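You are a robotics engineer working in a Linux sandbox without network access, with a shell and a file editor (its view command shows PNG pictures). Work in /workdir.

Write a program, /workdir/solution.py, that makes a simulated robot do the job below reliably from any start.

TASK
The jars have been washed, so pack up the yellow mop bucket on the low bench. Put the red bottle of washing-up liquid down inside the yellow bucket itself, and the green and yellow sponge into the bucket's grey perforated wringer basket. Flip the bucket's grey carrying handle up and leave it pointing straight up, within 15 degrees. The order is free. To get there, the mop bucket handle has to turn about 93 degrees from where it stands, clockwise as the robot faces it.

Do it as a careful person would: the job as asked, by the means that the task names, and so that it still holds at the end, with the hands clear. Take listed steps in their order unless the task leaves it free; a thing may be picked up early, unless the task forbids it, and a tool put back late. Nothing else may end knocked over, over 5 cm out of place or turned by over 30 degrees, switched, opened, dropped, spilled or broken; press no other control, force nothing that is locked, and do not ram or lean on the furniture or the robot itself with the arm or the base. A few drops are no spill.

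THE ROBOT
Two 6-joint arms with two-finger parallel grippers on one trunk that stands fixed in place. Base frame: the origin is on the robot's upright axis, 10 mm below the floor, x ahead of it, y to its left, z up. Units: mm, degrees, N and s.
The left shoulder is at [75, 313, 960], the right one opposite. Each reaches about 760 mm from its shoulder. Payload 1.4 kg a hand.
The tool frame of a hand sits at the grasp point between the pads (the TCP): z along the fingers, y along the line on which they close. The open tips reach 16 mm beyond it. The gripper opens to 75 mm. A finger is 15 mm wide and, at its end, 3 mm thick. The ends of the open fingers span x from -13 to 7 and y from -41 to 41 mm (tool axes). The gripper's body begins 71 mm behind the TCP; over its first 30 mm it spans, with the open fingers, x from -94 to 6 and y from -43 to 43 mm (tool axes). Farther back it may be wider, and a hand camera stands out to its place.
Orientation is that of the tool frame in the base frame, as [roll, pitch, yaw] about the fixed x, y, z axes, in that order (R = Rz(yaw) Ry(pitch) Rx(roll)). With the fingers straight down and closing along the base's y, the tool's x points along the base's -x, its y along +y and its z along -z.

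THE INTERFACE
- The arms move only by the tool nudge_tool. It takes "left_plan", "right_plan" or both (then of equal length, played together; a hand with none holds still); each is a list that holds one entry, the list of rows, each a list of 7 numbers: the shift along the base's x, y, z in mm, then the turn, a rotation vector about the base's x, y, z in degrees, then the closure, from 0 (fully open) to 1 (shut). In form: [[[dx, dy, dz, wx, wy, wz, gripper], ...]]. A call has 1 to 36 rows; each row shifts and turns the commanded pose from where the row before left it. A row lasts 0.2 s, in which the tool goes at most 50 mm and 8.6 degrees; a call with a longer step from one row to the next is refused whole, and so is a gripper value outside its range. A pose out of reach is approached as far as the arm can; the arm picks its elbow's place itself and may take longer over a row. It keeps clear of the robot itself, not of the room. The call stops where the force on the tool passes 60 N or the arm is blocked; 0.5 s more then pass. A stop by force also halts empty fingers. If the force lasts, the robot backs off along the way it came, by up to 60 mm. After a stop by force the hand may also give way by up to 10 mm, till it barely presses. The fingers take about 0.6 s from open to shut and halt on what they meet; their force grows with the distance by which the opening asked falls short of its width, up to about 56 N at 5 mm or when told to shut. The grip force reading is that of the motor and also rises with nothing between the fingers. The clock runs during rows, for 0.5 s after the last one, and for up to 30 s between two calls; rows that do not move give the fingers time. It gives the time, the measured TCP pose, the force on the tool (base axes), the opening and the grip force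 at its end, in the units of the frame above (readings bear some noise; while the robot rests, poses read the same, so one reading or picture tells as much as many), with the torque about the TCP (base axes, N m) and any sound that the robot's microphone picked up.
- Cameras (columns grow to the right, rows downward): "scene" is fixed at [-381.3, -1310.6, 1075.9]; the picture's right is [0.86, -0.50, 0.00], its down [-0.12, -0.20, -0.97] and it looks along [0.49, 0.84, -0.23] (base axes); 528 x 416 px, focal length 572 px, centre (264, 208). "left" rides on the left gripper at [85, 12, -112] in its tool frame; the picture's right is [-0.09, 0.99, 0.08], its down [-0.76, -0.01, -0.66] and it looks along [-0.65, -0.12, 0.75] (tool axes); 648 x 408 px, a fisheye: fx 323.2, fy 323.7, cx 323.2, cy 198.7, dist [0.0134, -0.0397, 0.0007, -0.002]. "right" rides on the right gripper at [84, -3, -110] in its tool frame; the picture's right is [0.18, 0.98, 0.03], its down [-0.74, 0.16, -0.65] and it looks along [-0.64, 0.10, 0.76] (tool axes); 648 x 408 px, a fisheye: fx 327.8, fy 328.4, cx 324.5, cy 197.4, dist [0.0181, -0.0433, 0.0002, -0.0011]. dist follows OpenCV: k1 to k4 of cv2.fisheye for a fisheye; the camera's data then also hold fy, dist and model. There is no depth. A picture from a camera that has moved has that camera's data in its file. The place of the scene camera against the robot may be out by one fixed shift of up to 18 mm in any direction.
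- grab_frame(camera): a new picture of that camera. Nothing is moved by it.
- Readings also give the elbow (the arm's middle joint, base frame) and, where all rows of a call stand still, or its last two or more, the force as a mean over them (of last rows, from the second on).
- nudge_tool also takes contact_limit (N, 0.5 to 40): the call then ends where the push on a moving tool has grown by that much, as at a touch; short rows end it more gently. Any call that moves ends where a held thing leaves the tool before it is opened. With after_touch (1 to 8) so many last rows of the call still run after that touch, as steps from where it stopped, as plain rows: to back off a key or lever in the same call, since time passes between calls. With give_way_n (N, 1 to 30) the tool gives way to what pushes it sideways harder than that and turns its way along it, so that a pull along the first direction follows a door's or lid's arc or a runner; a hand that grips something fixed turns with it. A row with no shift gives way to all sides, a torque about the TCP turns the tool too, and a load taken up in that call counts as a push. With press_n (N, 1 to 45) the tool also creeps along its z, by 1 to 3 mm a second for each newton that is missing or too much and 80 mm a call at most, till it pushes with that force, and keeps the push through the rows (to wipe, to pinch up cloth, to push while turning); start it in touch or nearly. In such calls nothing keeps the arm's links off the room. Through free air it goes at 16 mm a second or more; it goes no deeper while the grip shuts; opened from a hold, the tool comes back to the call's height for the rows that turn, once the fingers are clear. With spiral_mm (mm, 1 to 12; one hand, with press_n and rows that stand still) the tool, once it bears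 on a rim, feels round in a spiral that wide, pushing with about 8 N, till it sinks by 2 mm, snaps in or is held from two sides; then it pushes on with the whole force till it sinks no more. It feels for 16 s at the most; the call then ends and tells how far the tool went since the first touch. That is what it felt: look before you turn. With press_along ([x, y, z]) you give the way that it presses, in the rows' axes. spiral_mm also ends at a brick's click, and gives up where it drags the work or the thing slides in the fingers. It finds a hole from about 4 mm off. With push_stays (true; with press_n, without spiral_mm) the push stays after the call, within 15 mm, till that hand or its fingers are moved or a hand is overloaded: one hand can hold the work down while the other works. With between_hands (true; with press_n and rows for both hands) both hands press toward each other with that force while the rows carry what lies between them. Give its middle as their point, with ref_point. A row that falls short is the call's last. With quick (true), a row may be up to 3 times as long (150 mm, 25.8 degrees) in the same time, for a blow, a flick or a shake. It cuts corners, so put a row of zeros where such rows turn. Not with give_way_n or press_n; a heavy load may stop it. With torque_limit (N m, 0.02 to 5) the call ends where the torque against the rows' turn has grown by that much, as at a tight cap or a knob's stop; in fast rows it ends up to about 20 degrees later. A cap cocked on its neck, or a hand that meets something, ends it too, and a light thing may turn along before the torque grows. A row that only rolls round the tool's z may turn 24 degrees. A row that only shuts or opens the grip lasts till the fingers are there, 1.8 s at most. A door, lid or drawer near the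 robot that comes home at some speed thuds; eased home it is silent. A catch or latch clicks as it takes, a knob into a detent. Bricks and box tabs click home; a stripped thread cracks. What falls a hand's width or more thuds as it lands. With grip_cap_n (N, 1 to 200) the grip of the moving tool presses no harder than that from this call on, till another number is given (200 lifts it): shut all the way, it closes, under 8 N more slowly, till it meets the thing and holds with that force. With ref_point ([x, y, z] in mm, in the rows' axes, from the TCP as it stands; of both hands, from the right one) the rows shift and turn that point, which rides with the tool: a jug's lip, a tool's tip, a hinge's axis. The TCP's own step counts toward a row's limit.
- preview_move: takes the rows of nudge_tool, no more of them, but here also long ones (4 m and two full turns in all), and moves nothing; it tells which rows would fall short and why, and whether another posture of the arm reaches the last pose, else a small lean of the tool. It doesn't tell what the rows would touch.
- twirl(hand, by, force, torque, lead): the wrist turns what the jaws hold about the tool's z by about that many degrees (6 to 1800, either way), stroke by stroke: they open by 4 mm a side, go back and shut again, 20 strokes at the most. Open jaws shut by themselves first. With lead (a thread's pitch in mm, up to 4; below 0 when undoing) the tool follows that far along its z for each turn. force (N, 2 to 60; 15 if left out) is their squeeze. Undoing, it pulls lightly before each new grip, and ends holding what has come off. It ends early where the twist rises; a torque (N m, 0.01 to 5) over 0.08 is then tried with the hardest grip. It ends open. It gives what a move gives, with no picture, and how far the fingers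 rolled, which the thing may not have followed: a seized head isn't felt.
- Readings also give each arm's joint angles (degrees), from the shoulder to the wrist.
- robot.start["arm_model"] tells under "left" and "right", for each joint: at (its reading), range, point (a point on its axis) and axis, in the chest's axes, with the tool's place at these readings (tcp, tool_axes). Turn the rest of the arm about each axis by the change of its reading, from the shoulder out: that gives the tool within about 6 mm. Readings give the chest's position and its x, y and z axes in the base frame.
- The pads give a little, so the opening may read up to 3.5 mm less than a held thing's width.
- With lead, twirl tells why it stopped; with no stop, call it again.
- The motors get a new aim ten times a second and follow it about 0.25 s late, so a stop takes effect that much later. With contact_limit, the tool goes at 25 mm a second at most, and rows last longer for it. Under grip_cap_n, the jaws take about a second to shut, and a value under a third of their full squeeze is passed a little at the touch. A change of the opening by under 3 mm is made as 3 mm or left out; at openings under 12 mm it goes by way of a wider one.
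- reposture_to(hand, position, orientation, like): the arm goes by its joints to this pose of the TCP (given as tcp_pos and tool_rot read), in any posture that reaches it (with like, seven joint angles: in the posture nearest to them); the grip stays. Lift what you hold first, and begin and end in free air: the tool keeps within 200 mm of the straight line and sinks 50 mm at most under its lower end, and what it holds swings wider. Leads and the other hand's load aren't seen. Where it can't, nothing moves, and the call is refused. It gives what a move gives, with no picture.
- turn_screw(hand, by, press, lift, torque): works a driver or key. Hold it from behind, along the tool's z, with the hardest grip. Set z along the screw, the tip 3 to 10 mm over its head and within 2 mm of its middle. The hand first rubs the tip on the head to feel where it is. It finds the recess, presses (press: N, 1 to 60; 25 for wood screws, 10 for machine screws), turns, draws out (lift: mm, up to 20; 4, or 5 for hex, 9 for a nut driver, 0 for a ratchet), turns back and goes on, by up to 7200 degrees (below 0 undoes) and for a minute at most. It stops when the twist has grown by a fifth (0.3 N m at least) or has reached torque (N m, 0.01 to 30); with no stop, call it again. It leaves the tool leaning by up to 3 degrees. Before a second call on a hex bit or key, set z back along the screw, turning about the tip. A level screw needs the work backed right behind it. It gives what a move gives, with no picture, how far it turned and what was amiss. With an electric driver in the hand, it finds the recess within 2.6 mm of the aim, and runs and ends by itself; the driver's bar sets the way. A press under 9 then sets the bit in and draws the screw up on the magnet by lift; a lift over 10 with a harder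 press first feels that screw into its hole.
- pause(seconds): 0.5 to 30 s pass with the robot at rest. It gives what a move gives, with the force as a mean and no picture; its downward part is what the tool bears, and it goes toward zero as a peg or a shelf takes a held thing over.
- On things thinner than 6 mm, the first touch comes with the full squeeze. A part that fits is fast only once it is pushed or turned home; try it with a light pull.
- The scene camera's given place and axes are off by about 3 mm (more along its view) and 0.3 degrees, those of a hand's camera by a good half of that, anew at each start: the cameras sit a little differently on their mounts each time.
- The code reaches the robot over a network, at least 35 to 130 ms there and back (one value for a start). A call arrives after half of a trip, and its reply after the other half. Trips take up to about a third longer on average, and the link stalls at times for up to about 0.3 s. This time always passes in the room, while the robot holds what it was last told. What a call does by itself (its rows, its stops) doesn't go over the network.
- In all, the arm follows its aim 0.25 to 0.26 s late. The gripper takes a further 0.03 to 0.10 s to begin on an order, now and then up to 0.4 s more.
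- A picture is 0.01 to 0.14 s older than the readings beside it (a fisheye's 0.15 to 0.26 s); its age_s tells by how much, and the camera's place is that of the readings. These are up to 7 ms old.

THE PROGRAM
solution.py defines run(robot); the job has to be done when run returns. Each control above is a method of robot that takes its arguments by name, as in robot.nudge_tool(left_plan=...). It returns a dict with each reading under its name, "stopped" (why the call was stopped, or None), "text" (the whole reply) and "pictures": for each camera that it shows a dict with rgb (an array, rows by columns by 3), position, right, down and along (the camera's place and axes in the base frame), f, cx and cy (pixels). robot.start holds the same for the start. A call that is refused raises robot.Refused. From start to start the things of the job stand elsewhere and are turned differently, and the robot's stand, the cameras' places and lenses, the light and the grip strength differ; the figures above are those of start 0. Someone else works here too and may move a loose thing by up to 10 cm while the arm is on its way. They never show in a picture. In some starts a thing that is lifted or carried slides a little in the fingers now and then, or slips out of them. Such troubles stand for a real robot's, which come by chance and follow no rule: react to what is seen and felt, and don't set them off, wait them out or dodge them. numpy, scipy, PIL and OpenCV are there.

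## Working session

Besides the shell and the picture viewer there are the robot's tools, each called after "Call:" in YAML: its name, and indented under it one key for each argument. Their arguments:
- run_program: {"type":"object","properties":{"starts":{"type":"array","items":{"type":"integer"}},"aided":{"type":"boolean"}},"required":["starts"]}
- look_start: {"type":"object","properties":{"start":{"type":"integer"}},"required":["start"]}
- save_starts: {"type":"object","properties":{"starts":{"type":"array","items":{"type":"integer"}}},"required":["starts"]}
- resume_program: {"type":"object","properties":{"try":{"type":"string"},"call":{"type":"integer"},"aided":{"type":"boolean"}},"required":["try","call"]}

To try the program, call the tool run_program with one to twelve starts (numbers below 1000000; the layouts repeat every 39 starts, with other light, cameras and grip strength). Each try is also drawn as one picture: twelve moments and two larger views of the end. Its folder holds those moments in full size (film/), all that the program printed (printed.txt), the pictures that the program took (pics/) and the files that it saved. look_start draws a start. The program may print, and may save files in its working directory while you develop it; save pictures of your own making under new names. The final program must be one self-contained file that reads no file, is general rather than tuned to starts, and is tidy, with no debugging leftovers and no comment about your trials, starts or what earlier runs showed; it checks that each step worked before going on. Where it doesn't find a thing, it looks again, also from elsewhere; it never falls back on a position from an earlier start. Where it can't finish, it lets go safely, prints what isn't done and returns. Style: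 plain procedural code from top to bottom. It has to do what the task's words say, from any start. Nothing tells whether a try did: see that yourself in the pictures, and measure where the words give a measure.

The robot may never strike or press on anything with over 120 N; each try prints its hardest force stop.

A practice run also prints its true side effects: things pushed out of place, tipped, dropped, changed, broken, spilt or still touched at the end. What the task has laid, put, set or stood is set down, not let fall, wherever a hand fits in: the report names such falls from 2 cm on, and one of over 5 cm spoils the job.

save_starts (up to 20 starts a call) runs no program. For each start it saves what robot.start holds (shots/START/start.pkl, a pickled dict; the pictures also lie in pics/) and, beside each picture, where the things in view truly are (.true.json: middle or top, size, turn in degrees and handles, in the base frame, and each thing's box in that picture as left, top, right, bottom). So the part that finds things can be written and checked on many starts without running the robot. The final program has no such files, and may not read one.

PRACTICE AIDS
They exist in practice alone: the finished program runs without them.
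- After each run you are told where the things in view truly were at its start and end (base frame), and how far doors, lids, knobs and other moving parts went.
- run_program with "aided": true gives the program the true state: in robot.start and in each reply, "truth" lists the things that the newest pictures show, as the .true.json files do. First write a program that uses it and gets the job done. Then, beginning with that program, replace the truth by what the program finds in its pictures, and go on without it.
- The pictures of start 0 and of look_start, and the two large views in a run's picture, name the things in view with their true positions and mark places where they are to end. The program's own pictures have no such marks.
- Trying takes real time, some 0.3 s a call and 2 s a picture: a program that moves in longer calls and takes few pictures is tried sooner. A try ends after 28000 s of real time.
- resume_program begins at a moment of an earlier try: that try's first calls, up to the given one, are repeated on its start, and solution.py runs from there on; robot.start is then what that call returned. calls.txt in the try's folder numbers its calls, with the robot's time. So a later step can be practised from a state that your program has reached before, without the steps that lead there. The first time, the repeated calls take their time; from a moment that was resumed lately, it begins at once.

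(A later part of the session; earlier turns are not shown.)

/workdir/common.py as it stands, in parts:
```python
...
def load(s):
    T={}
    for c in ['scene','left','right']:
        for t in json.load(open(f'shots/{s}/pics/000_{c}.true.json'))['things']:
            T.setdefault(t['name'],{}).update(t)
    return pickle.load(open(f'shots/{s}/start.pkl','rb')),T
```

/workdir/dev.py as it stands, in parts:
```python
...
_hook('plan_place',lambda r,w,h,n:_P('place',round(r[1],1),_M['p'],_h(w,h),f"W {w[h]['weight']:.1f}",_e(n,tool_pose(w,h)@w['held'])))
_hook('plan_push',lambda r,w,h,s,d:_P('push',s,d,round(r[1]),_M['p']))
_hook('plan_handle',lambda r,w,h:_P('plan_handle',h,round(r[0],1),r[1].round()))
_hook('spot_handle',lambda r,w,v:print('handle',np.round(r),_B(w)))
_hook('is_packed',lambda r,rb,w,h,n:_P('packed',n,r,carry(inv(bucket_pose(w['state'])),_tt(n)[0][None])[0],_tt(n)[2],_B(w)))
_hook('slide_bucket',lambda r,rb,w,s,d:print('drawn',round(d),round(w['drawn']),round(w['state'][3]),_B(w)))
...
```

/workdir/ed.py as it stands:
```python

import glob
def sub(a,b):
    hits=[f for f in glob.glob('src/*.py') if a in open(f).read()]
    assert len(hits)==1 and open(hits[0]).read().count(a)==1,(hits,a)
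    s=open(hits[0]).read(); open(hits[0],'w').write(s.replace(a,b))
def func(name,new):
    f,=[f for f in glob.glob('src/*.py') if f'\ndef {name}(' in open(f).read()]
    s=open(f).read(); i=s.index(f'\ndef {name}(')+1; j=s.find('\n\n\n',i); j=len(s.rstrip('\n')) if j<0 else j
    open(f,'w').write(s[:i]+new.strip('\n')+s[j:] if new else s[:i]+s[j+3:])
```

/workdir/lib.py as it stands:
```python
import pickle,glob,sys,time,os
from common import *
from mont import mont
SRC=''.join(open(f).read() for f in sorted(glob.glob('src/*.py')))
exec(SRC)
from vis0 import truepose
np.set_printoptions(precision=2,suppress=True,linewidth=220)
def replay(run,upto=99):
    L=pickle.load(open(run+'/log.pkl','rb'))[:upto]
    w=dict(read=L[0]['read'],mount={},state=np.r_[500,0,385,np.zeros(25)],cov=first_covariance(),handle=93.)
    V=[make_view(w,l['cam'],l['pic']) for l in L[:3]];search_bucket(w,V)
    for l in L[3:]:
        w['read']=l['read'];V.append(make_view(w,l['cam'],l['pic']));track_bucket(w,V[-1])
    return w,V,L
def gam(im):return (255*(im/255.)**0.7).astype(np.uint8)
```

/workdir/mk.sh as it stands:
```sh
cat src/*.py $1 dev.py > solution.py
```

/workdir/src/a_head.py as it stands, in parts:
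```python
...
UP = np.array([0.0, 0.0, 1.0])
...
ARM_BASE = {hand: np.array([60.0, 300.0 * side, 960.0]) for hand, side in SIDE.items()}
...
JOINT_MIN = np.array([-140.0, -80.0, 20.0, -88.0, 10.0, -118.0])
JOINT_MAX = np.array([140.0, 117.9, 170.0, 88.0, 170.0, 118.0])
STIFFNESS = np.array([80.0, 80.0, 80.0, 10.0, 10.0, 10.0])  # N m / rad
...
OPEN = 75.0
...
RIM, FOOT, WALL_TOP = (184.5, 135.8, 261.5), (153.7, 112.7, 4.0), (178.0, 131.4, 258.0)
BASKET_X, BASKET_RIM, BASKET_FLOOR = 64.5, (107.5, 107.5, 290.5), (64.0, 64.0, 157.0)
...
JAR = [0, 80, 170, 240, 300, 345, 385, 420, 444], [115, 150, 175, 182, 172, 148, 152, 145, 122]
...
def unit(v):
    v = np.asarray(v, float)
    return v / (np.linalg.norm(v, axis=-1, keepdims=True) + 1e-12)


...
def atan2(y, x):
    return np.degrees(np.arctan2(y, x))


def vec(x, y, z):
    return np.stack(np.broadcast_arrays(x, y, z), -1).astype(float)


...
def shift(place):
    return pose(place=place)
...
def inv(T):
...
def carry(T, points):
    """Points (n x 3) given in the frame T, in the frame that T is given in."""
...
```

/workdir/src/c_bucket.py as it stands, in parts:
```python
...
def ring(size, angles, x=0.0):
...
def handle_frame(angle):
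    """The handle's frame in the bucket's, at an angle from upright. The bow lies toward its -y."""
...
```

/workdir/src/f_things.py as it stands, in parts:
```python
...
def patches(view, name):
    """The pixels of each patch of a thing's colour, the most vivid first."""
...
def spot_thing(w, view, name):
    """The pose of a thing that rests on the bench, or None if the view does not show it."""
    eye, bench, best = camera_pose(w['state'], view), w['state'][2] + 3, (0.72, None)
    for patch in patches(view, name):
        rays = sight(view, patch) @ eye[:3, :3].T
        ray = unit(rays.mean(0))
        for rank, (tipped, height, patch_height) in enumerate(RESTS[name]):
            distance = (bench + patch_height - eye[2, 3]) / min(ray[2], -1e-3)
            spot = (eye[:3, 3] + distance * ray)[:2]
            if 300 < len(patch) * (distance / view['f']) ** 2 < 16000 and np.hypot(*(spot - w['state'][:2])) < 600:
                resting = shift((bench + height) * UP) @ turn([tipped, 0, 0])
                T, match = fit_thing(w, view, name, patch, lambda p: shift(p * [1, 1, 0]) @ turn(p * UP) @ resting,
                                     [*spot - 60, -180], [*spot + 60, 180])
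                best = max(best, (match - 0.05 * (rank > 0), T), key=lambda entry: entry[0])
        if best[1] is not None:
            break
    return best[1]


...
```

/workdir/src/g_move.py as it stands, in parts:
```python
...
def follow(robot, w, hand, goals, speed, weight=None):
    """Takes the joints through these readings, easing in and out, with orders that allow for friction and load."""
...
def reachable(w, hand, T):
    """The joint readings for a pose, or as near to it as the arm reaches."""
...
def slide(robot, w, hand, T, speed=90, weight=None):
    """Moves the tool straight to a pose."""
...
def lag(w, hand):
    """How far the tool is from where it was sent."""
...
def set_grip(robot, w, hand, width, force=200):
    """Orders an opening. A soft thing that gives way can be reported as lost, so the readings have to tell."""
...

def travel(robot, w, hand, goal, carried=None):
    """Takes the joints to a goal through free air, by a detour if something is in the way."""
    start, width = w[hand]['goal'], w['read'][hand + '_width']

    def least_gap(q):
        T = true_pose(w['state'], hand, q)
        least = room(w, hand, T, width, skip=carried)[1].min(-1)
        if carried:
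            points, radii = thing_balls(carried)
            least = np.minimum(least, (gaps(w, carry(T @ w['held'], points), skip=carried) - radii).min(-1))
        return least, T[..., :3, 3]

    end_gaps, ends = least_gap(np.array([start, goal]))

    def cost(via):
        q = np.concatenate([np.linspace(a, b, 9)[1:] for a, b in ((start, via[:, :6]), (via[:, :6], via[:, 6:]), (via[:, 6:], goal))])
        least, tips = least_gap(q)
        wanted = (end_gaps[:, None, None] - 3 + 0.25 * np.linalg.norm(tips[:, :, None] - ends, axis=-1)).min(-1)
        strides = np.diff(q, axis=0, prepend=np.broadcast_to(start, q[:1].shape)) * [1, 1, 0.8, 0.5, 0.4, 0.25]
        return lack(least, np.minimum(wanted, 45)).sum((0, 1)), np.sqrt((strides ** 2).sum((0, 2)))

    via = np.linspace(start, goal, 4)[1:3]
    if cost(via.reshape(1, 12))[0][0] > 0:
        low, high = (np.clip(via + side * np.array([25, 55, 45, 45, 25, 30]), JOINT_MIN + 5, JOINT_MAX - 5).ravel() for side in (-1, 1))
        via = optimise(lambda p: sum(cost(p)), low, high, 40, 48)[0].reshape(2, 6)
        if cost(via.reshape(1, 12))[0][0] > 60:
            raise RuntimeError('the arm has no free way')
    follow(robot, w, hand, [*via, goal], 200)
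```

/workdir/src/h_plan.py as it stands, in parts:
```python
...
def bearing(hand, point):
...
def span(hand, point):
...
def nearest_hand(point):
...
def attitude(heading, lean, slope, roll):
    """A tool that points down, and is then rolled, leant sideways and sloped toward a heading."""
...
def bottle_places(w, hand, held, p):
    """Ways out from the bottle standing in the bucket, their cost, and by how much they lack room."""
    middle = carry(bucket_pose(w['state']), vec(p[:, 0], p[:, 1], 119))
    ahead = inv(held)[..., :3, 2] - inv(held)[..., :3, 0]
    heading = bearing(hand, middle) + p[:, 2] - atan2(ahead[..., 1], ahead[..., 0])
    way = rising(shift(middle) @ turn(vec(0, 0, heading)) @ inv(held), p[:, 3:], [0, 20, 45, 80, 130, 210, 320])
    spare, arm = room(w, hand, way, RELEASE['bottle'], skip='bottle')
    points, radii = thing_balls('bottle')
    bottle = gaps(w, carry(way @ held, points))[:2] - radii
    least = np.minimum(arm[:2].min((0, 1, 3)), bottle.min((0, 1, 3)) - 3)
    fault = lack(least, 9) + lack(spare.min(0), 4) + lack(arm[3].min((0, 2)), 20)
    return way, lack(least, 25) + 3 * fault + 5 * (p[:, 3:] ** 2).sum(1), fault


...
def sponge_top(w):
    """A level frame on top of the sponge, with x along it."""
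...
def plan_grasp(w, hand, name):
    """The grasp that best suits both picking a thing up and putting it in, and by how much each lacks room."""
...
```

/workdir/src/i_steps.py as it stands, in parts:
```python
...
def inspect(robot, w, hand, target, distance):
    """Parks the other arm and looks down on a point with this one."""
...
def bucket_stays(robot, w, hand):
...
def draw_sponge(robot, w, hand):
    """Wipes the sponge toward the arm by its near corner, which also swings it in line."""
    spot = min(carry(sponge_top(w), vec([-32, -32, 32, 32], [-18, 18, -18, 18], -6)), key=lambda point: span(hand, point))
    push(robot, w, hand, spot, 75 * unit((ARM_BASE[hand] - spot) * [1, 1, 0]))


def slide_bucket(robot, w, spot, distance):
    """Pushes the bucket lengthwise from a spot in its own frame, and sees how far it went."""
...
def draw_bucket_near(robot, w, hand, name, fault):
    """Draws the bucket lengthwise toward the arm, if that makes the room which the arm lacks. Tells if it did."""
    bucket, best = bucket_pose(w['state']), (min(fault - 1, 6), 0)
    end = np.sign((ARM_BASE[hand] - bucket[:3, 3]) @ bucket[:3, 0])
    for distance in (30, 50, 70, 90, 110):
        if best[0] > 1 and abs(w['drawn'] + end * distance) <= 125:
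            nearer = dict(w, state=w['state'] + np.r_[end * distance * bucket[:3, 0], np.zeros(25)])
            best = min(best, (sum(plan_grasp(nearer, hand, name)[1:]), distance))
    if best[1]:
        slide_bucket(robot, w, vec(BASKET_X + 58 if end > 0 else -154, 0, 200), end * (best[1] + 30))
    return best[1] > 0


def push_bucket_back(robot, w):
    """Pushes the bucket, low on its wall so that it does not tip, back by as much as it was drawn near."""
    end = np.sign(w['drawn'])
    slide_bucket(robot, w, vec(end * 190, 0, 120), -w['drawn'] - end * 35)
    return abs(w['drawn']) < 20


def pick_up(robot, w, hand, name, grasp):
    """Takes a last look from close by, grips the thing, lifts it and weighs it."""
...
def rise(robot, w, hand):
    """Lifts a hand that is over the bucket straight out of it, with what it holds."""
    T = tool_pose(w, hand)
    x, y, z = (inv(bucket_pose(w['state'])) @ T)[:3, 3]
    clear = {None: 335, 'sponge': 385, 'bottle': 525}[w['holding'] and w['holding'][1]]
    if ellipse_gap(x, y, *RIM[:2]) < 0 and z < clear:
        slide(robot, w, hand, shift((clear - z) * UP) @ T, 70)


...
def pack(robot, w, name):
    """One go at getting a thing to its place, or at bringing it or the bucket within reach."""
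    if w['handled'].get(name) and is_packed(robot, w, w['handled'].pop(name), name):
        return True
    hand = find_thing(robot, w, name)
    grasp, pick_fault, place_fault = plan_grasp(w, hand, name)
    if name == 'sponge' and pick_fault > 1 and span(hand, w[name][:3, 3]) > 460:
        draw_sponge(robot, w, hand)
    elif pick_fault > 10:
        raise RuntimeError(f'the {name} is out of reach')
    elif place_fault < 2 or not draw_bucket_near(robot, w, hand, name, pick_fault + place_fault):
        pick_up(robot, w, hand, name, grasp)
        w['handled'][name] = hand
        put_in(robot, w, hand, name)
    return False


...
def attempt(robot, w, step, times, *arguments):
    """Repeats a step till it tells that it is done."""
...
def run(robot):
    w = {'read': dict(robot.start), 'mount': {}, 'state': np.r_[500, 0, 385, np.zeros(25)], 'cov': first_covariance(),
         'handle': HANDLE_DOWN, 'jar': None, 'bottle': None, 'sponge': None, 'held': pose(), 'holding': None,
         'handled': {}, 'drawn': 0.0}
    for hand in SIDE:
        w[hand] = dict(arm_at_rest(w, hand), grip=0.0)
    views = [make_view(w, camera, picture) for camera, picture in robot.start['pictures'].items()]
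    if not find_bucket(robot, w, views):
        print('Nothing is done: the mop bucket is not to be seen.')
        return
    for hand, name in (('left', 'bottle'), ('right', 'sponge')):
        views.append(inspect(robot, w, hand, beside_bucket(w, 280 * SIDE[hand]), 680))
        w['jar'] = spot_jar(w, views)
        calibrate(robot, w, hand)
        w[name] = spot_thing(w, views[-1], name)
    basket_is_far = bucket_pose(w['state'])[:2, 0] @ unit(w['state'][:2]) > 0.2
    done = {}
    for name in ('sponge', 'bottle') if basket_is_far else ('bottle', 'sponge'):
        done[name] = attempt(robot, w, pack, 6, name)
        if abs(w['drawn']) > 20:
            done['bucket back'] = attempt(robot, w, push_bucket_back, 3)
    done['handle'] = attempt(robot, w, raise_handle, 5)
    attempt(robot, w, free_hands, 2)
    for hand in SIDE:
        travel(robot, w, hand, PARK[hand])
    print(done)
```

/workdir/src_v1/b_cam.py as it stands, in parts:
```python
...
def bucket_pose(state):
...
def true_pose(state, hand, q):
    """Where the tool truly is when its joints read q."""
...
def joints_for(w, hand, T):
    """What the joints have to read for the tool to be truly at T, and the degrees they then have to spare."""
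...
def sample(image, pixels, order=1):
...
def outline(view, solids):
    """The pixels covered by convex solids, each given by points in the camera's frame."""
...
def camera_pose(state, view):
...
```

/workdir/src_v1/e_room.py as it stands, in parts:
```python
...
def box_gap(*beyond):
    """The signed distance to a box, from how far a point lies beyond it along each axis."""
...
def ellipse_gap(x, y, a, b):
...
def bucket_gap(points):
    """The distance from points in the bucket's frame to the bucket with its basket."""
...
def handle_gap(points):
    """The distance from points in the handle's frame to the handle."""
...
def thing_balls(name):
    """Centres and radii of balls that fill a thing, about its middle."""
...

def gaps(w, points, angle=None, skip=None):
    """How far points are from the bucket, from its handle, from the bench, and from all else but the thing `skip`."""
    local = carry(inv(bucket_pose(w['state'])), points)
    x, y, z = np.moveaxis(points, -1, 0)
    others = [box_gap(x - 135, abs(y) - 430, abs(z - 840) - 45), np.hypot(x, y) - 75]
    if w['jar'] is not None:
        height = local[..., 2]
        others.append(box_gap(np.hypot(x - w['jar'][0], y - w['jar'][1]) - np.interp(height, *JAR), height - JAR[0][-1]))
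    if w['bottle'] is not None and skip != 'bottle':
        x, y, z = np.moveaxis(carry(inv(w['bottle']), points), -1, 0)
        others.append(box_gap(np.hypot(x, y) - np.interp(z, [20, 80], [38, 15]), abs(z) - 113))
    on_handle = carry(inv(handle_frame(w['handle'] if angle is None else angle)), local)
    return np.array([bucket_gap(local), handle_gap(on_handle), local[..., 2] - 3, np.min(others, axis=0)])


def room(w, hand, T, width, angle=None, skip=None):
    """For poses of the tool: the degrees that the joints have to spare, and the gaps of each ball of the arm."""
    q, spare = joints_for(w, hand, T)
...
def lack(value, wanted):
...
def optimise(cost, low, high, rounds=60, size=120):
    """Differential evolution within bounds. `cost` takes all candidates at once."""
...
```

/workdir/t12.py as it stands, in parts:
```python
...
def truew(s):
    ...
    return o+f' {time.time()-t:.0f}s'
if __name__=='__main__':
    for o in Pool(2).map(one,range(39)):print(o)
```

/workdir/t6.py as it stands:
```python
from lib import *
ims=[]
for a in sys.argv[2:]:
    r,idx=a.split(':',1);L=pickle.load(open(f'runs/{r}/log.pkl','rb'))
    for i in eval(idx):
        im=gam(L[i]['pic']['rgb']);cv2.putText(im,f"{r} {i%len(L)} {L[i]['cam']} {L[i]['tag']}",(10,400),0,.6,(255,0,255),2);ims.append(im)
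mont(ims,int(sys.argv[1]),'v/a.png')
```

View /workdir/runs/017_start10/film.png

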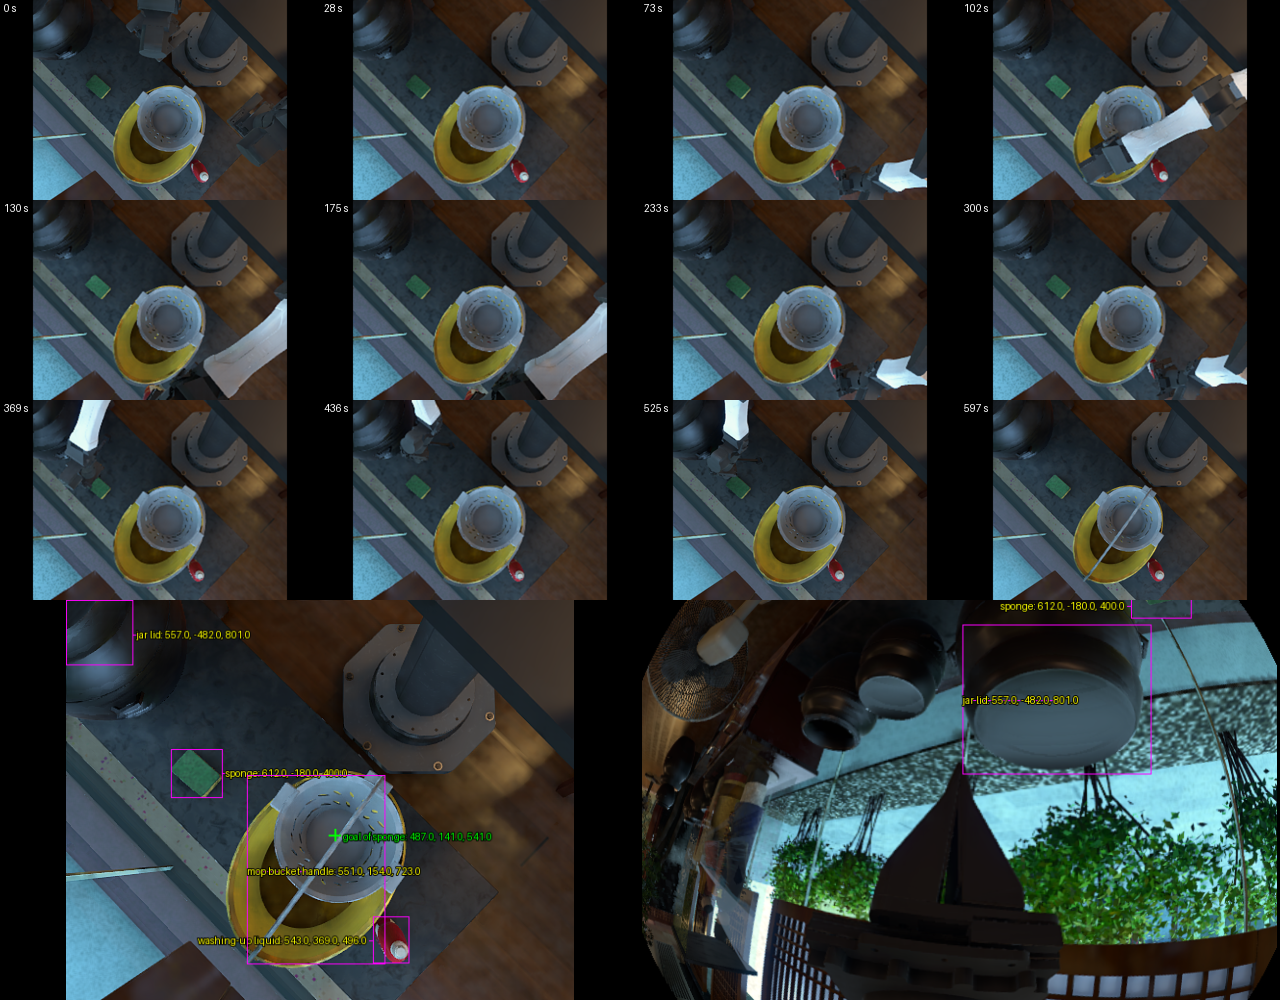

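```bash
cd /workdir && export OMP_NUM_THREADS=1 OPENBLAS_NUM_THREADS=1 && cat > t23.py <<'E'
from t12 import *
for s in range(39):
    w=truew(s);c=w['sponge'][:3,3];h=nearest_hand(c)
    pts=carry(sponge_top(w),vec([-43,-43,43,43],[-28,28,-28,28],0))
    sp=sorted(span(h,p) for p in pts)
    if span(h,c)>480: print(s,h,c,round(span(h,c)),np.round(sp),'top',pts[0,2].round(),'rel yaw',round((atan2(w['sponge'][1,0],w['sponge'][0,0])-bearing(h,c)+90)%180-90))
st,T=load(10)
for j in st['arm_model']['right'].items(): print(str(j)[:900])
E
python t23.py; grep -n 'push\|spot sponge\|plan sponge' runs/017_start10/full.txt | cut -c1-170 | head -24
```

```text
0 right [ 573. -179.  409.] 527 [488. 517. 542. 568.] top 424.0 rel yaw 71
10 right [ 612. -180.  400.] 565 [534. 544. 590. 599.] top 415.0 rel yaw 84
11 left [585. 127. 390.] 553 [503. 523. 585. 603.] top 405.0 rel yaw -20
14 right [ 556. -199.  405.] 506 [456. 495. 522. 557.] top 420.0 rel yaw -42
21 right [558. -81. 403.] 544 [496. 511. 580. 593.] top 418.0 rel yaw -15
27 right [ 569. -263.  396.] 510 [459. 486. 538. 561.] top 411.0 rel yaw 26
29 right [ 608. -228.  402.] 553 [509. 512. 595. 598.] top 417.0 rel yaw -3
('at', [39.33, 32.2, 0.0, 84.9, 62.72, 90.31, 39.03])
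('range', [[-148.0, 173.0], [-88.0, 118.0], [0.0, 0.0], [2.0, 175.0], [-88.0, 88.0], [2.0, 178.0], [-118.0, 118.0]])
('point', [[60.0, -300.0, -40.9], [75.5, -287.3, 0.0], [75.5, -287.3, 0.0], [184.3, -198.2, 223.4], [374.1, -42.6, 165.2], [404.9, -17.5, 91.3], [374.5, -42.6, 55.9]])
('axis', [[0.0, 0.0, 1.0], [-0.6337, 0.7736, 0.0], [0.0, 0.0, 0.0], [-0.6337, 0.7736, 0.0], [-0.6337, 0.7736, 0.0], [-0.7736, -0.6337, -0.0031], [0.0059, -0.0023, -1.0]])
('slides', [False, False, False, False, False, False, False])
('tcp', [331.3, -43.1, -75.4])
('tool_axes', [[-1.0, -0.0052, -0.0058], [-0.0051, 1.0, -0.0023], [0.0059, -0.0023, -1.0]])
5:[8 c16 t48] spot sponge right [ 5.   1.5 -2.1] dyaw 1 tilt 0/16.0 0.73 B [ 8.2 -0.9 -5.1] [551.0, 154.0] 93.0
190:[43 c155 t338] spot sponge right [ 9.6 -0.4 -2.8] dyaw 2 tilt 0/16.0 0.73 B [ 6.4  1.4 -5.8] [551.0, 154.0] 93.0
191:[43 c155 t338] plan sponge right [135.6   9. ] q [ 11. 122. -46.  31. 109.  83.] held [29.  3. -2.]
192:[43 c155 t338] push [ 607.9 -214.5  406.2] [-74.1 -11.6   0. ] 37 [-15.8  43.7  67.1]
196:[45 c160 t353]   mv push r lag [ 6.  -0.1  6.4] w 0.0 39.2  B [ 8.6 -0.5 -5.7] [551.0, 154.0] 93.0
202:[46 c165 t361] spot sponge right [10.6 -3.2 -2.7] dyaw 1 tilt 0/16.0 0.73 B [ 8.6 -0.5 -5.7] [551.0, 154.0] 93.0
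203:[46 c165 t361] plan sponge right [143.2   4.7] q [ 11. 122. -47.  31. 110.  83.] held [29.  3. -2.]
204:[46 c165 t361] push [ 608.8 -217.2  406.3] [-74.2 -11.2   0. ] 40 [-17.3  44.4  65.8]
208:[48 c170 t377]   mv push r lag [ 2.4 -0.2  3.2] w 0.0 44.3  B [ 8.7 -0.7 -5.7] [551.0, 154.0] 93.0
210:[48 c171 t380]   mv push r lag [-5.7 -1.  -7.4] w 0.0 44.1  B [ 8.7 -0.7 -5.7] [551.0, 154.0] 93.0
213:[48 c173 t392]   mv push r lag [-3.3 -1.4 -2.8] w 0.0 44.5  B [ 8.7 -0.7 -5.7] [551.0, 154.0] 93.0
215:[48 c174 t395]   mv push r lag [-1.9 -1.8 -2.2] w 0.0 44.4  B [ 8.7 -0.7 -5.7] [551.0, 154.0] 93.0
217:[48 c175 t397]   mv push r lag [ 0.7 -1.2 -0.2] w 0.0 44.2  B [ 8.7 -0.7 -5.7] [551.0, 154.0] 93.0
220:[49 c178 t403] spot sponge right [11.  -3.  -2.8] dyaw 1 tilt 0/16.0 0.73 B [ 8.7 -0.6 -5.8] [551.0, 154.0] 93.0
221:[49 c178 t403] plan sponge right [149.4   6.6] q [ 12. 123. -44.  25.  64. -74.] held [28. -3. -6.]
222:[49 c178 t403] push [ 608.7 -216.8  406.2] [-74.2 -11.2   0. ] 41 [-12.   38.9  39.1]
226:[51 c183 t417]   mv push r lag [-1.8 -1.2 -1.5] w 0.0 44.4  B [ 8.7 -0.7 -5.8] [551.0, 154.0] 93.0
228:[51 c184 t419]   mv push r lag [12.9  1.6 16.3] w 0.0 44.1  B [ 8.7 -0.7 -5.8] [551.0, 154.0] 93.0
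231:[51 c186 t430]   mv push r lag [-5.  -1.7 -2.6] w 0.0 43.9  B [ 8.7 -0.7 -5.8] [551.0, 154.0] 93.0
233:[51 c187 t433]   mv push r lag [-2.  -1.5 -1.6] w 0.0 44.4  B [ 8.7 -0.7 -5.8] [551.0, 154.0] 93.0
235:[51 c188 t436]   mv push r lag [-3.  -1.7 -2.1] w 0.0 44.3  B [ 8.7 -0.7 -5.8] [551.0, 154.0] 93.0
238:[52 c191 t441] spot sponge right [11.5 -3.2 -2.8] dyaw 0 tilt 0/16.0 0.73 B [ 8.8 -0.6 -5.8] [551.0, 154.0] 93.0
239:[52 c191 t441] plan sponge right [152.8   7.5] q [ 11. 123. -44.  24.  62. -74.] held [28. -3. -6.]
240:[52 c191 t441] push [ 608.9 -216.9  406.2] [-74.2 -11.2   0. ] 41 [-8.5 39.7 31.9]
```

```bash
cd /workdir && grep -n 'push\|drawn\|^!' runs/017_start0/full.txt | cut -c1-150 | head -44; echo; grep -n 'push\|drawn\|^!' runs/017_start22/full.txt | cut -c1-150 | head -30
```

```text
13:[12 c23 t79] push [524.6  85.8 590.9] [-134.    40.6    0. ] 1 [-10.1   8.5   6.2]
14:[14 c28 t86]   mv push l lag [-0.9  0.7 -1.3] w 0.0 43.3  B [ 6.4 -1.4 -1. ] [635.0, 53.0] 93.0
15:[14 c29 t88]   mv push l lag [ 2.5 -1.8  2.5] w 0.0 42.7  B [ 6.4 -1.4 -1. ] [635.0, 53.0] 93.0
16:[14 c30 t95]   mv push l lag [ 33.6 -10.4   8.3] w 0.0 42.9  B [101.4 -15.4  -1. ] [540.0, 67.0] 93.0
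17:[14 c31 t97]   mv push l lag [10.5 -1.9 -0.8] w 0.0 42.9  B [106.4 -17.4  -1. ] [535.0, 69.0] 93.0
18:[14 c32 t100]   mv push l lag [-2.7  3.  -1.6] w 0.0 43.9  B [107.4 -17.4  -1. ] [534.0, 69.0] 93.0
20:drawn 140 103 157 B [ 5.  -2.5 -0.9] [534.0, 69.0] 93.0
94:[86 c184 t396] push [368.2 141.4 506.7] [127.5 -53.1  -0. ] 3 [24.9 42.6 50.6]
95:! 185 the left forearm leant on something, up to 5 N
96:! 188 the left forearm leant on something, up to 6 N
97:[88 c189 t406]   mv push l lag [ 0.6 -1.7 -1.1] w 0.0 43.3  B [ 8.5 -0.6 -5.4] [535.0, 69.0] 93.0
98:[88 c190 t408]   mv push l lag [ 1.1 -1.8 -2.2] w 0.0 42.9  B [ 8.5 -0.6 -5.4] [535.0, 69.0] 93.0
99:[88 c191 t415]   mv push l lag [-34.1  20.9 -23.5] w 0.0 42.8  B [-63.5  20.4  -5.4] [607.0, 48.0] 93.0
100:[88 c192 t418]   mv push l lag [-22.7  14.4 -19.4] w 0.0 42.9  B [-64.5  20.4  -5.4] [608.0, 48.0] 93.0
101:[88 c193 t420]   mv push l lag [-10.4   2.9  -8.2] w 0.0 43.2  B [-64.5  15.4  -5.4] [608.0, 53.0] 93.0
103:drawn -138 25 156 B [11.3 -0.2 -5.3] [612.0, 58.0] 93.0
104:[91 c199 t428] push [450.4 136.5 507.7] [ 55.  -25.1  -0. ] 4 [21.6 46.9 48.3]
105:[93 c204 t437]   mv push l lag [ 1.  -2.3 -1.1] w 0.0 41.6  B [ 9.8 -0.4 -5.3] [612.0, 58.0] 93.0
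106:[93 c205 t439]   mv push l lag [-1.  -0.2  0. ] w 0.0 41.7  B [ 9.8 -0.4 -5.3] [612.0, 58.0] 93.0
107:[93 c206 t442]   mv push l lag [-29.1  14.3 -20.8] w 0.0 41.9  B [-1.2  0.6 -5.3] [623.0, 57.0] 93.0
108:[93 c207 t445]   mv push l lag [-17.8   8.8 -13.8] w 0.0 41.7  B [-1.2  0.6 -5.3] [623.0, 57.0] 93.0
109:[93 c208 t447]   mv push l lag [-12.4   4.4 -10.6] w 0.0 41.5  B [-0.2 -3.4 -5.3] [622.0, 61.0] 93.0
110:drawn -60 26 155 B [ 0.8 -2.2 -5.3] [622.0, 61.0] 93.0
111:[95 c213 t455] push [450.6 139.2 507.7] [ 55.6 -26.   -0. ] 4 [17.9 47.2 50.2]
112:[97 c218 t465]   mv push l lag [-0.7 -0.4 -2. ] w 0.0 40.1  B [ 6.4 -2.3 -5.3] [622.0, 61.0] 93.0
113:[97 c219 t467]   mv push l lag [ 0.5 -0.7 -0.2] w 0.0 40.7  B [ 6.4 -2.3 -5.3] [622.0, 61.0] 93.0
114:[97 c220 t471]   mv push l lag [-31.1  15.2 -22.9] w 0.0 40.3  B [ 4.4 -2.3 -5.3] [624.0, 61.0] 93.0
115:[97 c221 t473]   mv push l lag [-19.8  10.6 -14.6] w 0.0 40.6  B [ 4.4 -2.3 -5.3] [624.0, 61.0] 93.0
116:[97 c222 t475]   mv push l lag [-12.3   3.5  -9.8] w 0.0 40.5  B [ 4.4 -5.3 -5.3] [624.0, 64.0] 93.0
117:drawn -61 21 154 B [ 3.9 -4.5 -5.3] [625.0, 64.0] 93.0
120:[99 c228 t494] push [ 552.4 -213.1  414.8] [-73.9 -13.    0. ] 1 [-0.1 23.4 -0.3]
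121:[101 c233 t506]   mv push r lag [-2.7 -0.  -1.6] w 0.0 42.9  B [ 6.9 -3.  -6.6] [625.0, 64.0] 93.0
122:[101 c234 t507]   mv push r lag [22.1  2.6 20.4] w 0.0 43.4  B [ 6.9 -3.  -6.6] [625.0, 64.0] 93.0
123:[101 c235 t513]   mv push r lag [-1.6 -2.9 -1.9] w 0.0 43.3  B [ 6.9 -3.  -6.6] [625.0, 64.0] 93.0
124:[101 c236 t515]   mv push r lag [-4.8 -3.1 -3. ] w 0.0 43.3  B [ 6.9 -3.  -6.6] [625.0, 64.0] 93.0
125:[101 c237 t517]   mv push r lag [-2.8 -3.3 -2. ] w 0.0 43.2  B [ 6.9 -3.  -6.6] [625.0, 64.0] 93.0
142:[114 c273 t580] push [463.9 149.9 506. ] [ 49.9 -25.6  -0. ] 3 [-17.4  41.6 -66.3]
143:[116 c278 t590]   mv push l lag [ 0.2 -2.1 -0. ] w 0.0 42.4  B [ 8.7 -0.9 -7. ] [624.0, 64.0] 93.0
144:[116 c279 t592]   mv push l lag [-0.1 -2.  -0.7] w 0.0 42.0  B [ 8.7 -0.9 -7. ] [624.0, 64.0] 93.0
145:[116 c280 t596]   mv push l lag [-30.9   9.3 -20. ] w 0.0 41.5  B [ 4.7  2.1 -7. ] [628.0, 61.0] 93.0
146:[116 c281 t598]   mv push l lag [-19.4   4.2 -13.2] w 0.0 41.6  B [ 4.7  3.1 -7. ] [628.0, 60.0] 93.0
147:[116 c282 t600]   mv push l lag [-16.8   4.4 -13.2] w 0.0 41.7  B [ 7.7  8.1 -7. ] [625.0, 55.0] 77.2
148:drawn -56 21 153 B [ 6.9  6.5 -6.9] [625.0, 55.0] 93.0
149:[118 c287 t610] push [462.  146.5 506.1] [ 50.3 -25.2  -0. ] 3 [-17.1  41.7 -66.2]

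10:[10 c21 t80] push [443.2 114.5 589.3] [-80.    0.1  -0. ] 7 [   4.7  -18.  -108.2]
11:[13 c27 t89]   mv push l lag [ 0.7 -0.5 -0.1] w 0.0 43.3  B [ 1.6 -1.2  2. ] [595.0, 116.0] 93.0
12:[13 c28 t91]   mv push l lag [-2.8  0.6 -3.1] w 0.0 42.9  B [ 1.6 -1.2  2. ] [595.0, 116.0] 93.0
13:[13 c29 t96]   mv push l lag [18.8 -6.4  3.2] w 0.0 42.7  B [49.6 -0.2  2. ] [547.0, 115.0] 93.0
14:[13 c30 t98]   mv push l lag [ 2.6 -0.7 -1. ] w 0.0 43.0  B [51.6 -1.2  2. ] [545.0, 116.0] 93.0
15:[13 c31 t101]   mv push l lag [-2.6  2.2 -2.4] w 0.0 43.1  B [52.6 -1.2  2. ] [544.0, 116.0] 93.0
17:drawn -80 -51 3 B [ 2.1 -0.1  1.8] [544.0, 116.0] 93.0
33:[28 c69 t182] push [356.1 108.1 508.3] [86.   4.1  0. ] 3 [40.8 22.5 35.1]
34:[30 c74 t191]   mv push l lag [ 0.6  0.5 -2.2] w 0.0 36.2  B [-0.2  1.   0.6] [545.0, 116.0] 93.0
35:[30 c75 t193]   mv push l lag [-1.6 -1.8 -1.4] w 0.0 36.4  B [-0.2  1.   0.6] [545.0, 116.0] 93.0
36:[30 c76 t198]   mv push l lag [-11.9   5.6  -5.2] w 0.0 36.0  B [-56.2  -5.    0.6] [601.0, 122.0] 93.0
37:[30 c77 t200]   mv push l lag [-1.4  1.2 -1.3] w 0.0 36.4  B [-56.2  -5.    0.6] [601.0, 122.0] 93.0
38:[30 c78 t203]   mv push l lag [-8.5  5.1 -8.7] w 0.0 36.5  B [-59.2  -9.    0.6] [604.0, 126.0] 63.1
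40:drawn 86 62 -3 B [-1.8  2.2  0.8] [660.0, 132.0] 93.0
41:[33 c84 t210] push [847.9 123.1 507.8] [-96.7   5.6  -0. ] 658 [ -41.2   49.9 -114.7]
42:Trying again: there is no room for a push
43:[34 c86 t212] push [848.3 123.1 507.9] [-96.7   5.5  -0. ] 658 [ -41.2   50.3 -114.9]
44:Trying again: there is no room for a push
74:[59 c150 t330] push [849.3 121.  507.9] [-96.8   5.3  -0. ] 658 [ -41.3   50.7 -114.7]
75:Trying again: there is no room for a push
76:[60 c152 t332] push [849.5 121.1 508. ] [-96.8   5.3  -0. ] 657 [ -41.2   50.5 -115. ]
77:Trying again: there is no room for a push
78:[61 c154 t333] push [849.5 121.2 508. ] [-96.8   5.4  -0. ] 657 [ -41.1   50.3 -115. ]
79:Trying again: there is no room for a push
```

```bash
cd /workdir && export OMP_NUM_THREADS=1 && python t6.py 3 '017_start0:[26,27,28,29,33,41]'
```

```text
(no output)
```

View /workdir/v/a.png

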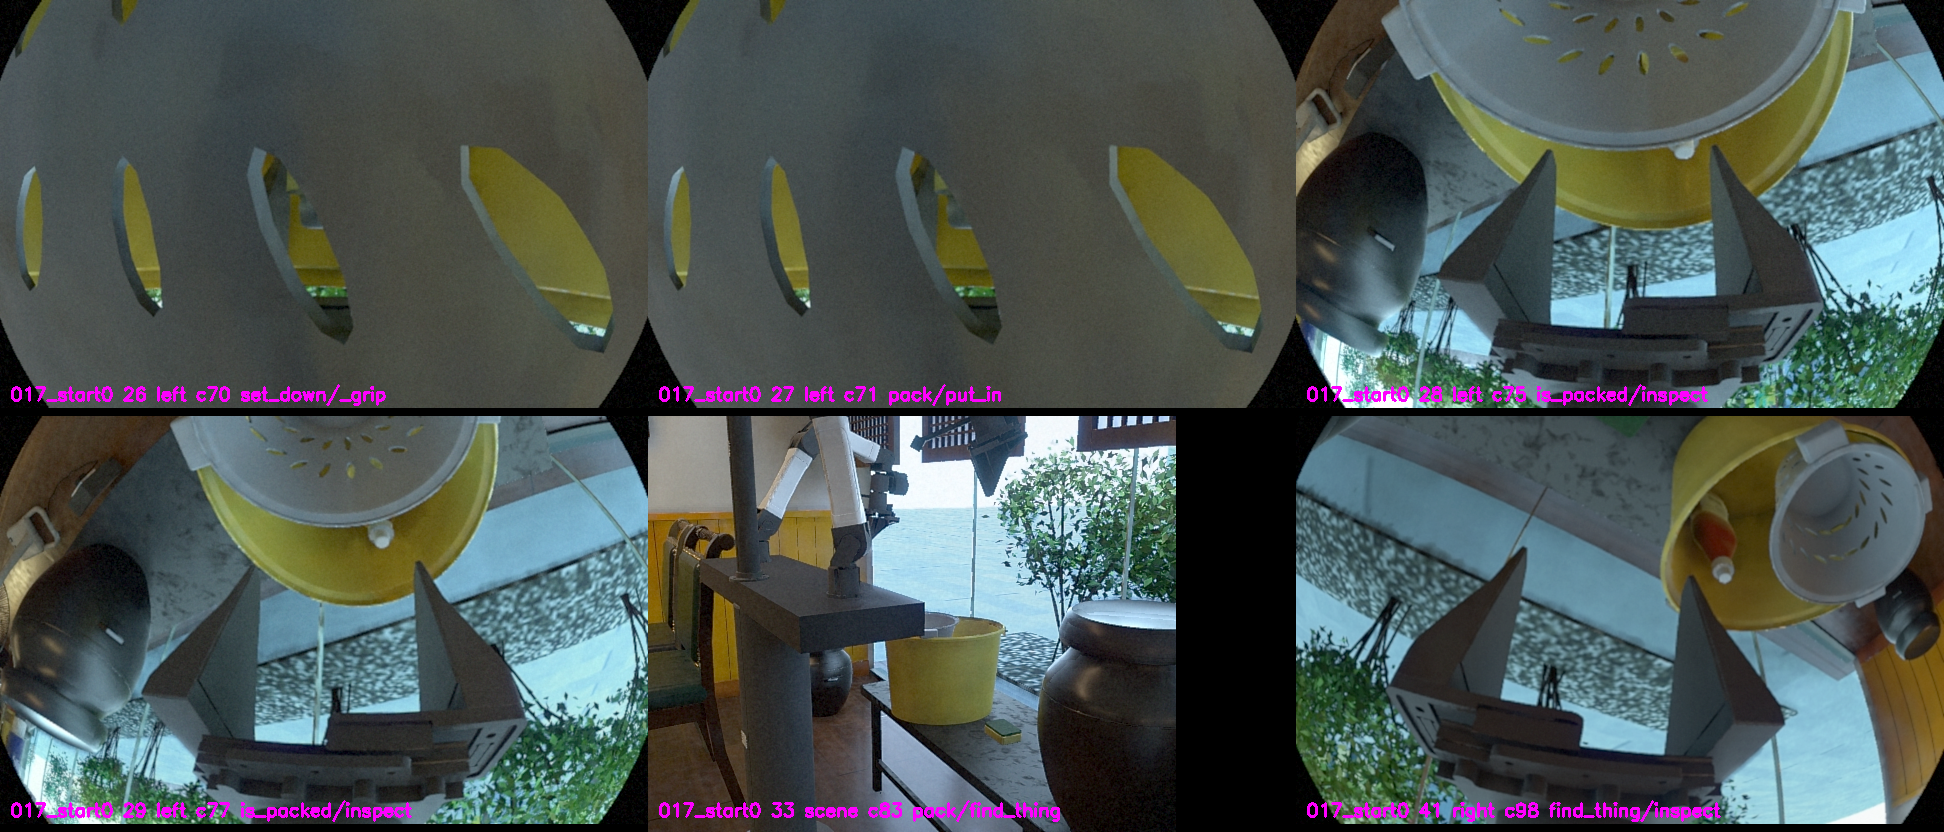

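```bash
cd /workdir && export OMP_NUM_THREADS=1 OPENBLAS_NUM_THREADS=1 && rm -rf src_v2 && cp -r src src_v2 && cat > e8.py <<'E'
from ed import *
sub("JOINT_MAX = np.array([140.0, 117.9,","JOINT_MAX = np.array([140.0, 117.9,")
func('gaps','''
def gaps(w, points, angle=None, skip=None):
    """How far points are from the bucket, from its handle, from the bench, and from all else but the thing `skip`:
    the robot's trunk, the screens that hang over the back of the bench, the jar and the bottle."""
    local = carry(inv(bucket_pose(w['state'])), points)
    (x, y, z), height = np.moveaxis(points, -1, 0), local[..., 2]
    others = [box_gap(x - 175, abs(y) - 420, abs(z - 835) - 38), np.hypot(x, y) - 75,
              box_gap(590 - np.hypot(x, y), 750 - height)]
    if w['jar'] is not None:
        beside = np.hypot(x - w['jar'][0], y - w['jar'][1]) - np.interp(height, *JAR)
        others.append(box_gap(beside, height - JAR[0][-1]))
    if w['bottle'] is not None and skip != 'bottle':
        x, y, z = np.moveaxis(carry(inv(w['bottle']), points), -1, 0)
        others.append(box_gap(np.hypot(x, y) - np.interp(z, [20, 80], [38, 15]), abs(z) - 113))
    on_handle = carry(inv(handle_frame(w['handle'] if angle is None else angle)), local)
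    return np.array([bucket_gap(local), handle_gap(on_handle), height - 3, np.min(others, axis=0)])
''')
func('travel','''
def travel(robot, w, hand, goal, carried=None):
    """Takes the joints to a goal through free air, by a detour if something is in the way."""
    start, width = w[hand]['goal'], w['read'][hand + '_width']

    def least_gap(q):
        T = true_pose(w['state'], hand, q)
        least = room(w, hand, T, width, skip=carried)[1].min(-1)
        if carried:
            points, radii = thing_balls(carried)
            least = np.minimum(least, (gaps(w, carry(T @ w['held'], points), skip=carried) - radii).min(-1))
        return least, T[..., :3, 3]

    def judge(via):
        corners = start, via[:, :6], via[:, 6:], goal
        q = np.concatenate([np.linspace(a, b, 9)[1:] for a, b in zip(corners, corners[1:])])
        least, tips = least_gap(q)
        wanted = (end_gaps[:, None, None] - 3 + 0.25 * np.linalg.norm(tips[:, :, None] - ends, axis=-1)).min(-1)
        near, tight = (lack(least, np.minimum(wanted, margin)) for margin in (45, 18))
        strides = np.diff(q, axis=0, prepend=np.broadcast_to(start, q[:1].shape)) * [1, 1, 0.8, 0.5, 0.4, 0.25]
        return (near + 5 * tight).sum((0, 1)) + np.sqrt((strides ** 2).sum((0, 2))), near.max(), tight.max()

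    end_gaps, ends = least_gap(np.array([start, goal]))
    via = np.linspace(start, goal, 4)[1:3]
    if judge(via.reshape(1, 12))[1] > 0:
        bounds = np.clip(via + np.outer([-1, 1], [25, 55, 45, 45, 25, 30])[:, None], JOINT_MIN + 5, JOINT_MAX - 5)
        via = optimise(lambda p: judge(p)[0], *bounds.reshape(2, 12), 50, 48)[0].reshape(2, 6)
        if judge(via.reshape(1, 12))[2] > 10:
            raise RuntimeError('the arm has no free way')
    follow(robot, w, hand, [*via, goal], 200)
''')
sub("[0, 20, 45, 80, 130, 210, 320])","[0, 20, 45, 80, 130, 210, 295])")
sub("'bottle': 525}","'bottle': 505}")
func('plan_push','''
def plan_push(w, hand, spot, stroke, width, short):
    """A pose with a fingertip at a spot, or at most `short` along the stroke, from which the tips alone touch
    anything during that stroke; and its cost."""
    along = unit(stroke)

    def poses(p):
        tip = vec(0, np.sign(p[:, 4]) * width / 2, 12)
        return shift(spot + short * p[:, 3:4] * along) @ attitude(bearing(hand, spot), *p.T[:3]) @ shift(-tip)

    def cost(p):
        T = poses(p)
        spare, arm = room(w, hand, np.array([T, *(shift(h * UP - 15 * along) @ T for h in (0, 50, 110))]), width)
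        end_spare, end = room(w, hand, shift(stroke) @ T, width, skip='bottle')
        least = np.minimum(arm[[0, 1, 3], ..., 16:].min((0, 1, 3)), end[3].min(-1))
        return (((p[:, :3] / [30, 30, 60]) ** 2).sum(1) + 0.7 * short * p[:, 3] + 2 * lack(least, 18)
                + 6 * lack(np.minimum(spare[0], end_spare), 1) + lack(arm[2, ..., 30:].min((0, 2)), 15)
                + 2 * lack(arm[2].min((0, 2)), 8))

    p, least_cost = optimise(cost, [-50, -30, -115, 0, -1], [50, 70, 115, 1, 1], 50, 60)
    return poses(p[None])[0], least_cost
''')
func('push','''
def push(robot, w, hand, spot, stroke, width=0, short=0):
    """Sets a fingertip down at a spot, moves it by a stroke, making up for the arm's give, and lifts it away."""
    T, cost = plan_push(w, hand, spot, stroke, width, short)
    if cost > 60:
        raise RuntimeError('there is no room for a push')
    along = unit(stroke)
    before = shift((5 if short else -15) * along) @ T
    set_grip(robot, w, hand, width)
    travel(robot, w, hand, reachable(w, hand, shift(110 * UP) @ before))
    if not bucket_stays(robot, w, hand):
        raise RuntimeError('the bucket has been moved')
    for goal, speed in ((shift(25 * UP) @ before, 90), (T, 60), (shift(stroke) @ T, 35)):
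        slide(robot, w, hand, goal, speed)
    slide(robot, w, hand, shift(stroke + np.clip(-lag(w, hand) @ along, 0, 45) * along) @ T, 35)
    for height, speed in ((25, 40), (115, 90)):
        slide(robot, w, hand, shift(stroke - 40 * along + height * UP) @ T, speed)
''')
sub("push(robot, w, hand, spot, 75 * unit((ARM_BASE[hand] - spot) * [1, 1, 0]))","push(robot, w, hand, spot, 75 * unit((ARM_BASE[hand] - spot) * [1, 1, 0]), OPEN, 30)")
sub("end * (best[1] + 30))","end * (best[1] + 15))")
func('push_bucket_back','''
def push_bucket_back(robot, w):
    """Pushes the bucket, low on its wall so that it does not tip, back by as much as it was drawn near."""
    if abs(w['drawn']) > 25:
        end = np.sign(w['drawn'])
        slide_bucket(robot, w, vec(end * 190, 0, 120), -w['drawn'] - end * 18)
    return abs(w['drawn']) <= 25
''')
sub("""        if abs(w['drawn']) > 20:
            done['bucket back'] = attempt(robot, w, push_bucket_back, 3)
""","""        done['bucket back'] = attempt(robot, w, push_bucket_back, 3)
""")
func('is_packed','''
def is_packed(robot, w, name):
    """Tells if the thing shows inside the basket (the sponge) or inside the bucket itself (the bottle)."""
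    x, z = (BASKET_X, 185) if name == 'sponge' else (-105, 160)
    for aside, distance in ((0, 330), (-220, 520), (220, 520)):
        spot = carry(bucket_pose(w['state']), vec([x], aside, z))[0]
        view = inspect(robot, w, nearest_hand(spot) if aside else w['handled'][name], spot, distance)
        in_camera, around = inv(camera_pose(w['state'], view)) @ bucket_pose(w['state']), np.arange(0, 360, 10)
        basket, bucket = (outline(view, [carry(in_camera, rim)])
                          for rim in (ring(BASKET_RIM, around, BASKET_X), ring(WALL_TOP, around)))
        opening = basket if name == 'sponge' else bucket * (1 - basket)
        pixel = np.linalg.norm(carry(in_camera, vec([x], 0, z))) / view['f']
        if any(sample(opening, patch, 0).sum() * pixel ** 2 > 500 for patch in patches(view, name)):
            return True
    return False
''')
sub("""    if w['handled'].get(name) and is_packed(robot, w, w['handled'].pop(name), name):
        return True
""","""    if name in w['handled']:
        if is_packed(robot, w, name):
            return True
        del w['handled'][name]
""")
sub("""            if 300 < len(patch) * (distance / view['f']) ** 2 < 16000 and np.hypot(*(spot - w['state'][:2])) < 600:
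""","""            from_bucket = ellipse_gap(*(spot - w['state'][:2]) @ bucket_pose(w['state'])[:2, :2], *FOOT[:2])
            area = len(patch) * (distance / view['f']) ** 2
            if 300 < area < 16000 and 0 < from_bucket < 480 and np.hypot(spot[0], abs(spot[1]) - 300) < 780:
""")
E
python e8.py && sed -i "s/_hook('plan_push',lambda r,w,h,s,d:/_hook('plan_push',lambda r,w,h,s,d,*a:/; s/_hook('is_packed',lambda r,rb,w,h,n:/_hook('is_packed',lambda r,rb,w,n:/" dev.py && cat > t22.py <<'E'
from t12 import *
def one(s):
    w=truew(s);o=f"{s} {w['state'][:4]}"
    B=bucket_pose(w['state']);s0=w['state'].copy()
    for d in (0,30,50,70,90,110):
        w['state']=s0+np.r_[d*B[:3,0],np.zeros(25)]
        T,f1,f2=plan_grasp(w,'left','bottle')
        o+=f" | {d}: {f1:.0f} {f2:.0f} s{np.degrees(np.arccos(-T[2,2])):.0f}"
        if f2<.5:break
    return o
if __name__=='__main__':
    for o in Pool(2).map(one,[0,1,3,4,5,10,11,12,14,16,17,25,29,30,36,18,34,2]):print(o)
    for s in (10,11,29):
        w=truew(s);hand=nearest_hand(w['sponge'][:3,3])
        spot = min(carry(sponge_top(w), vec([-32, -32, 32, 32], [-18, 18, -18, 18], -6)), key=lambda point: span(hand, point))
        T,c=plan_push(w,hand,spot,75 * unit((ARM_BASE[hand] - spot) * [1, 1, 0]),OPEN,30)
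        tips=carry(T,vec(0,[-37.5,37.5],12))
        print(s,round(c),span(hand,spot),[span(hand,t).round() for t in tips],tips[:,2]-spot[2],joints_for(w,hand,T)[0])
E
python t22.py
```

```text
0 [635.  53. 390. 164.] | 0: 0 62 s50 | 30: 0 34 s50 | 50: 0 19 s50 | 70: 0 19 s47 | 90: 0 6 s47 | 110: 0 0 s40
1 [ 573.   31.  374. -178.] | 0: 0 19 s47 | 30: 0 9 s48 | 50: 0 3 s44 | 70: 0 0 s40
3 [ 521.   85.  378. -165.] | 0: 0 0 s32
4 [527.  45. 376. 170.] | 0: 0 4 s45 | 30: 0 0 s34
5 [ 572.  250.  377. -178.] | 0: 0 5 s46 | 30: 0 5 s44 | 50: 0 5 s43 | 70: 0 3 s27 | 90: 0 0 s37
10 [ 551.  154.  381. -169.] | 0: 0 0 s40
11 [ 369.  388.  371. -123.] | 0: 0 0 s29
12 [543.  94. 380. 179.] | 0: 0 2 s44 | 30: 0 0 s33
14 [ 547.   38.  386. -175.] | 0: 0 7 s48 | 30: 0 0 s41
16 [ 497.   82.  370. -169.] | 0: 0 0 s27
17 [ 578.  132.  385. -172.] | 0: 0 7 s48 | 30: 0 0 s40
25 [ 535.  133.  381. -165.] | 0: 0 0 s36
29 [ 549.  -20.  383. -160.] | 0: 0 8 s48 | 30: 0 6 s38 | 50: 0 3 s34 | 70: 0 0 s31
30 [ 569.  -23.  372. -151.] | 0: 0 8 s48 | 30: 0 6 s47 | 50: 0 4 s36 | 70: 0 2 s33 | 90: 0 0 s31
36 [ 522.   57.  372. -158.] | 0: 0 0 s32
18 [471.  81. 388. -87.] | 0: 0 0 s17
34 [554.  75. 387.  74.] | 0: 0 0 s22
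2 [557. 110. 377.   1.] | 0: 0 0 s30
10 9 544.2054131430594 [np.float64(490.0), np.float64(534.0)] [-11.   0.] [  9. 117.  43. -15. 107.  37.]
11 2 516.6316728749891 [np.float64(517.0), np.float64(480.0)] [ 0. -1.] [-20. 117.  44. -15.  71. -28.]
29 1 520.0706787086241 [np.float64(497.0), np.float64(520.0)] [-3.  0.] [  3. 117.  35.  -1.  98.  17.]
```

```bash
cd /workdir && sh mk.sh && python -c "import ast;ast.parse(open('solution.py').read())"
```

```text
(no output)
```

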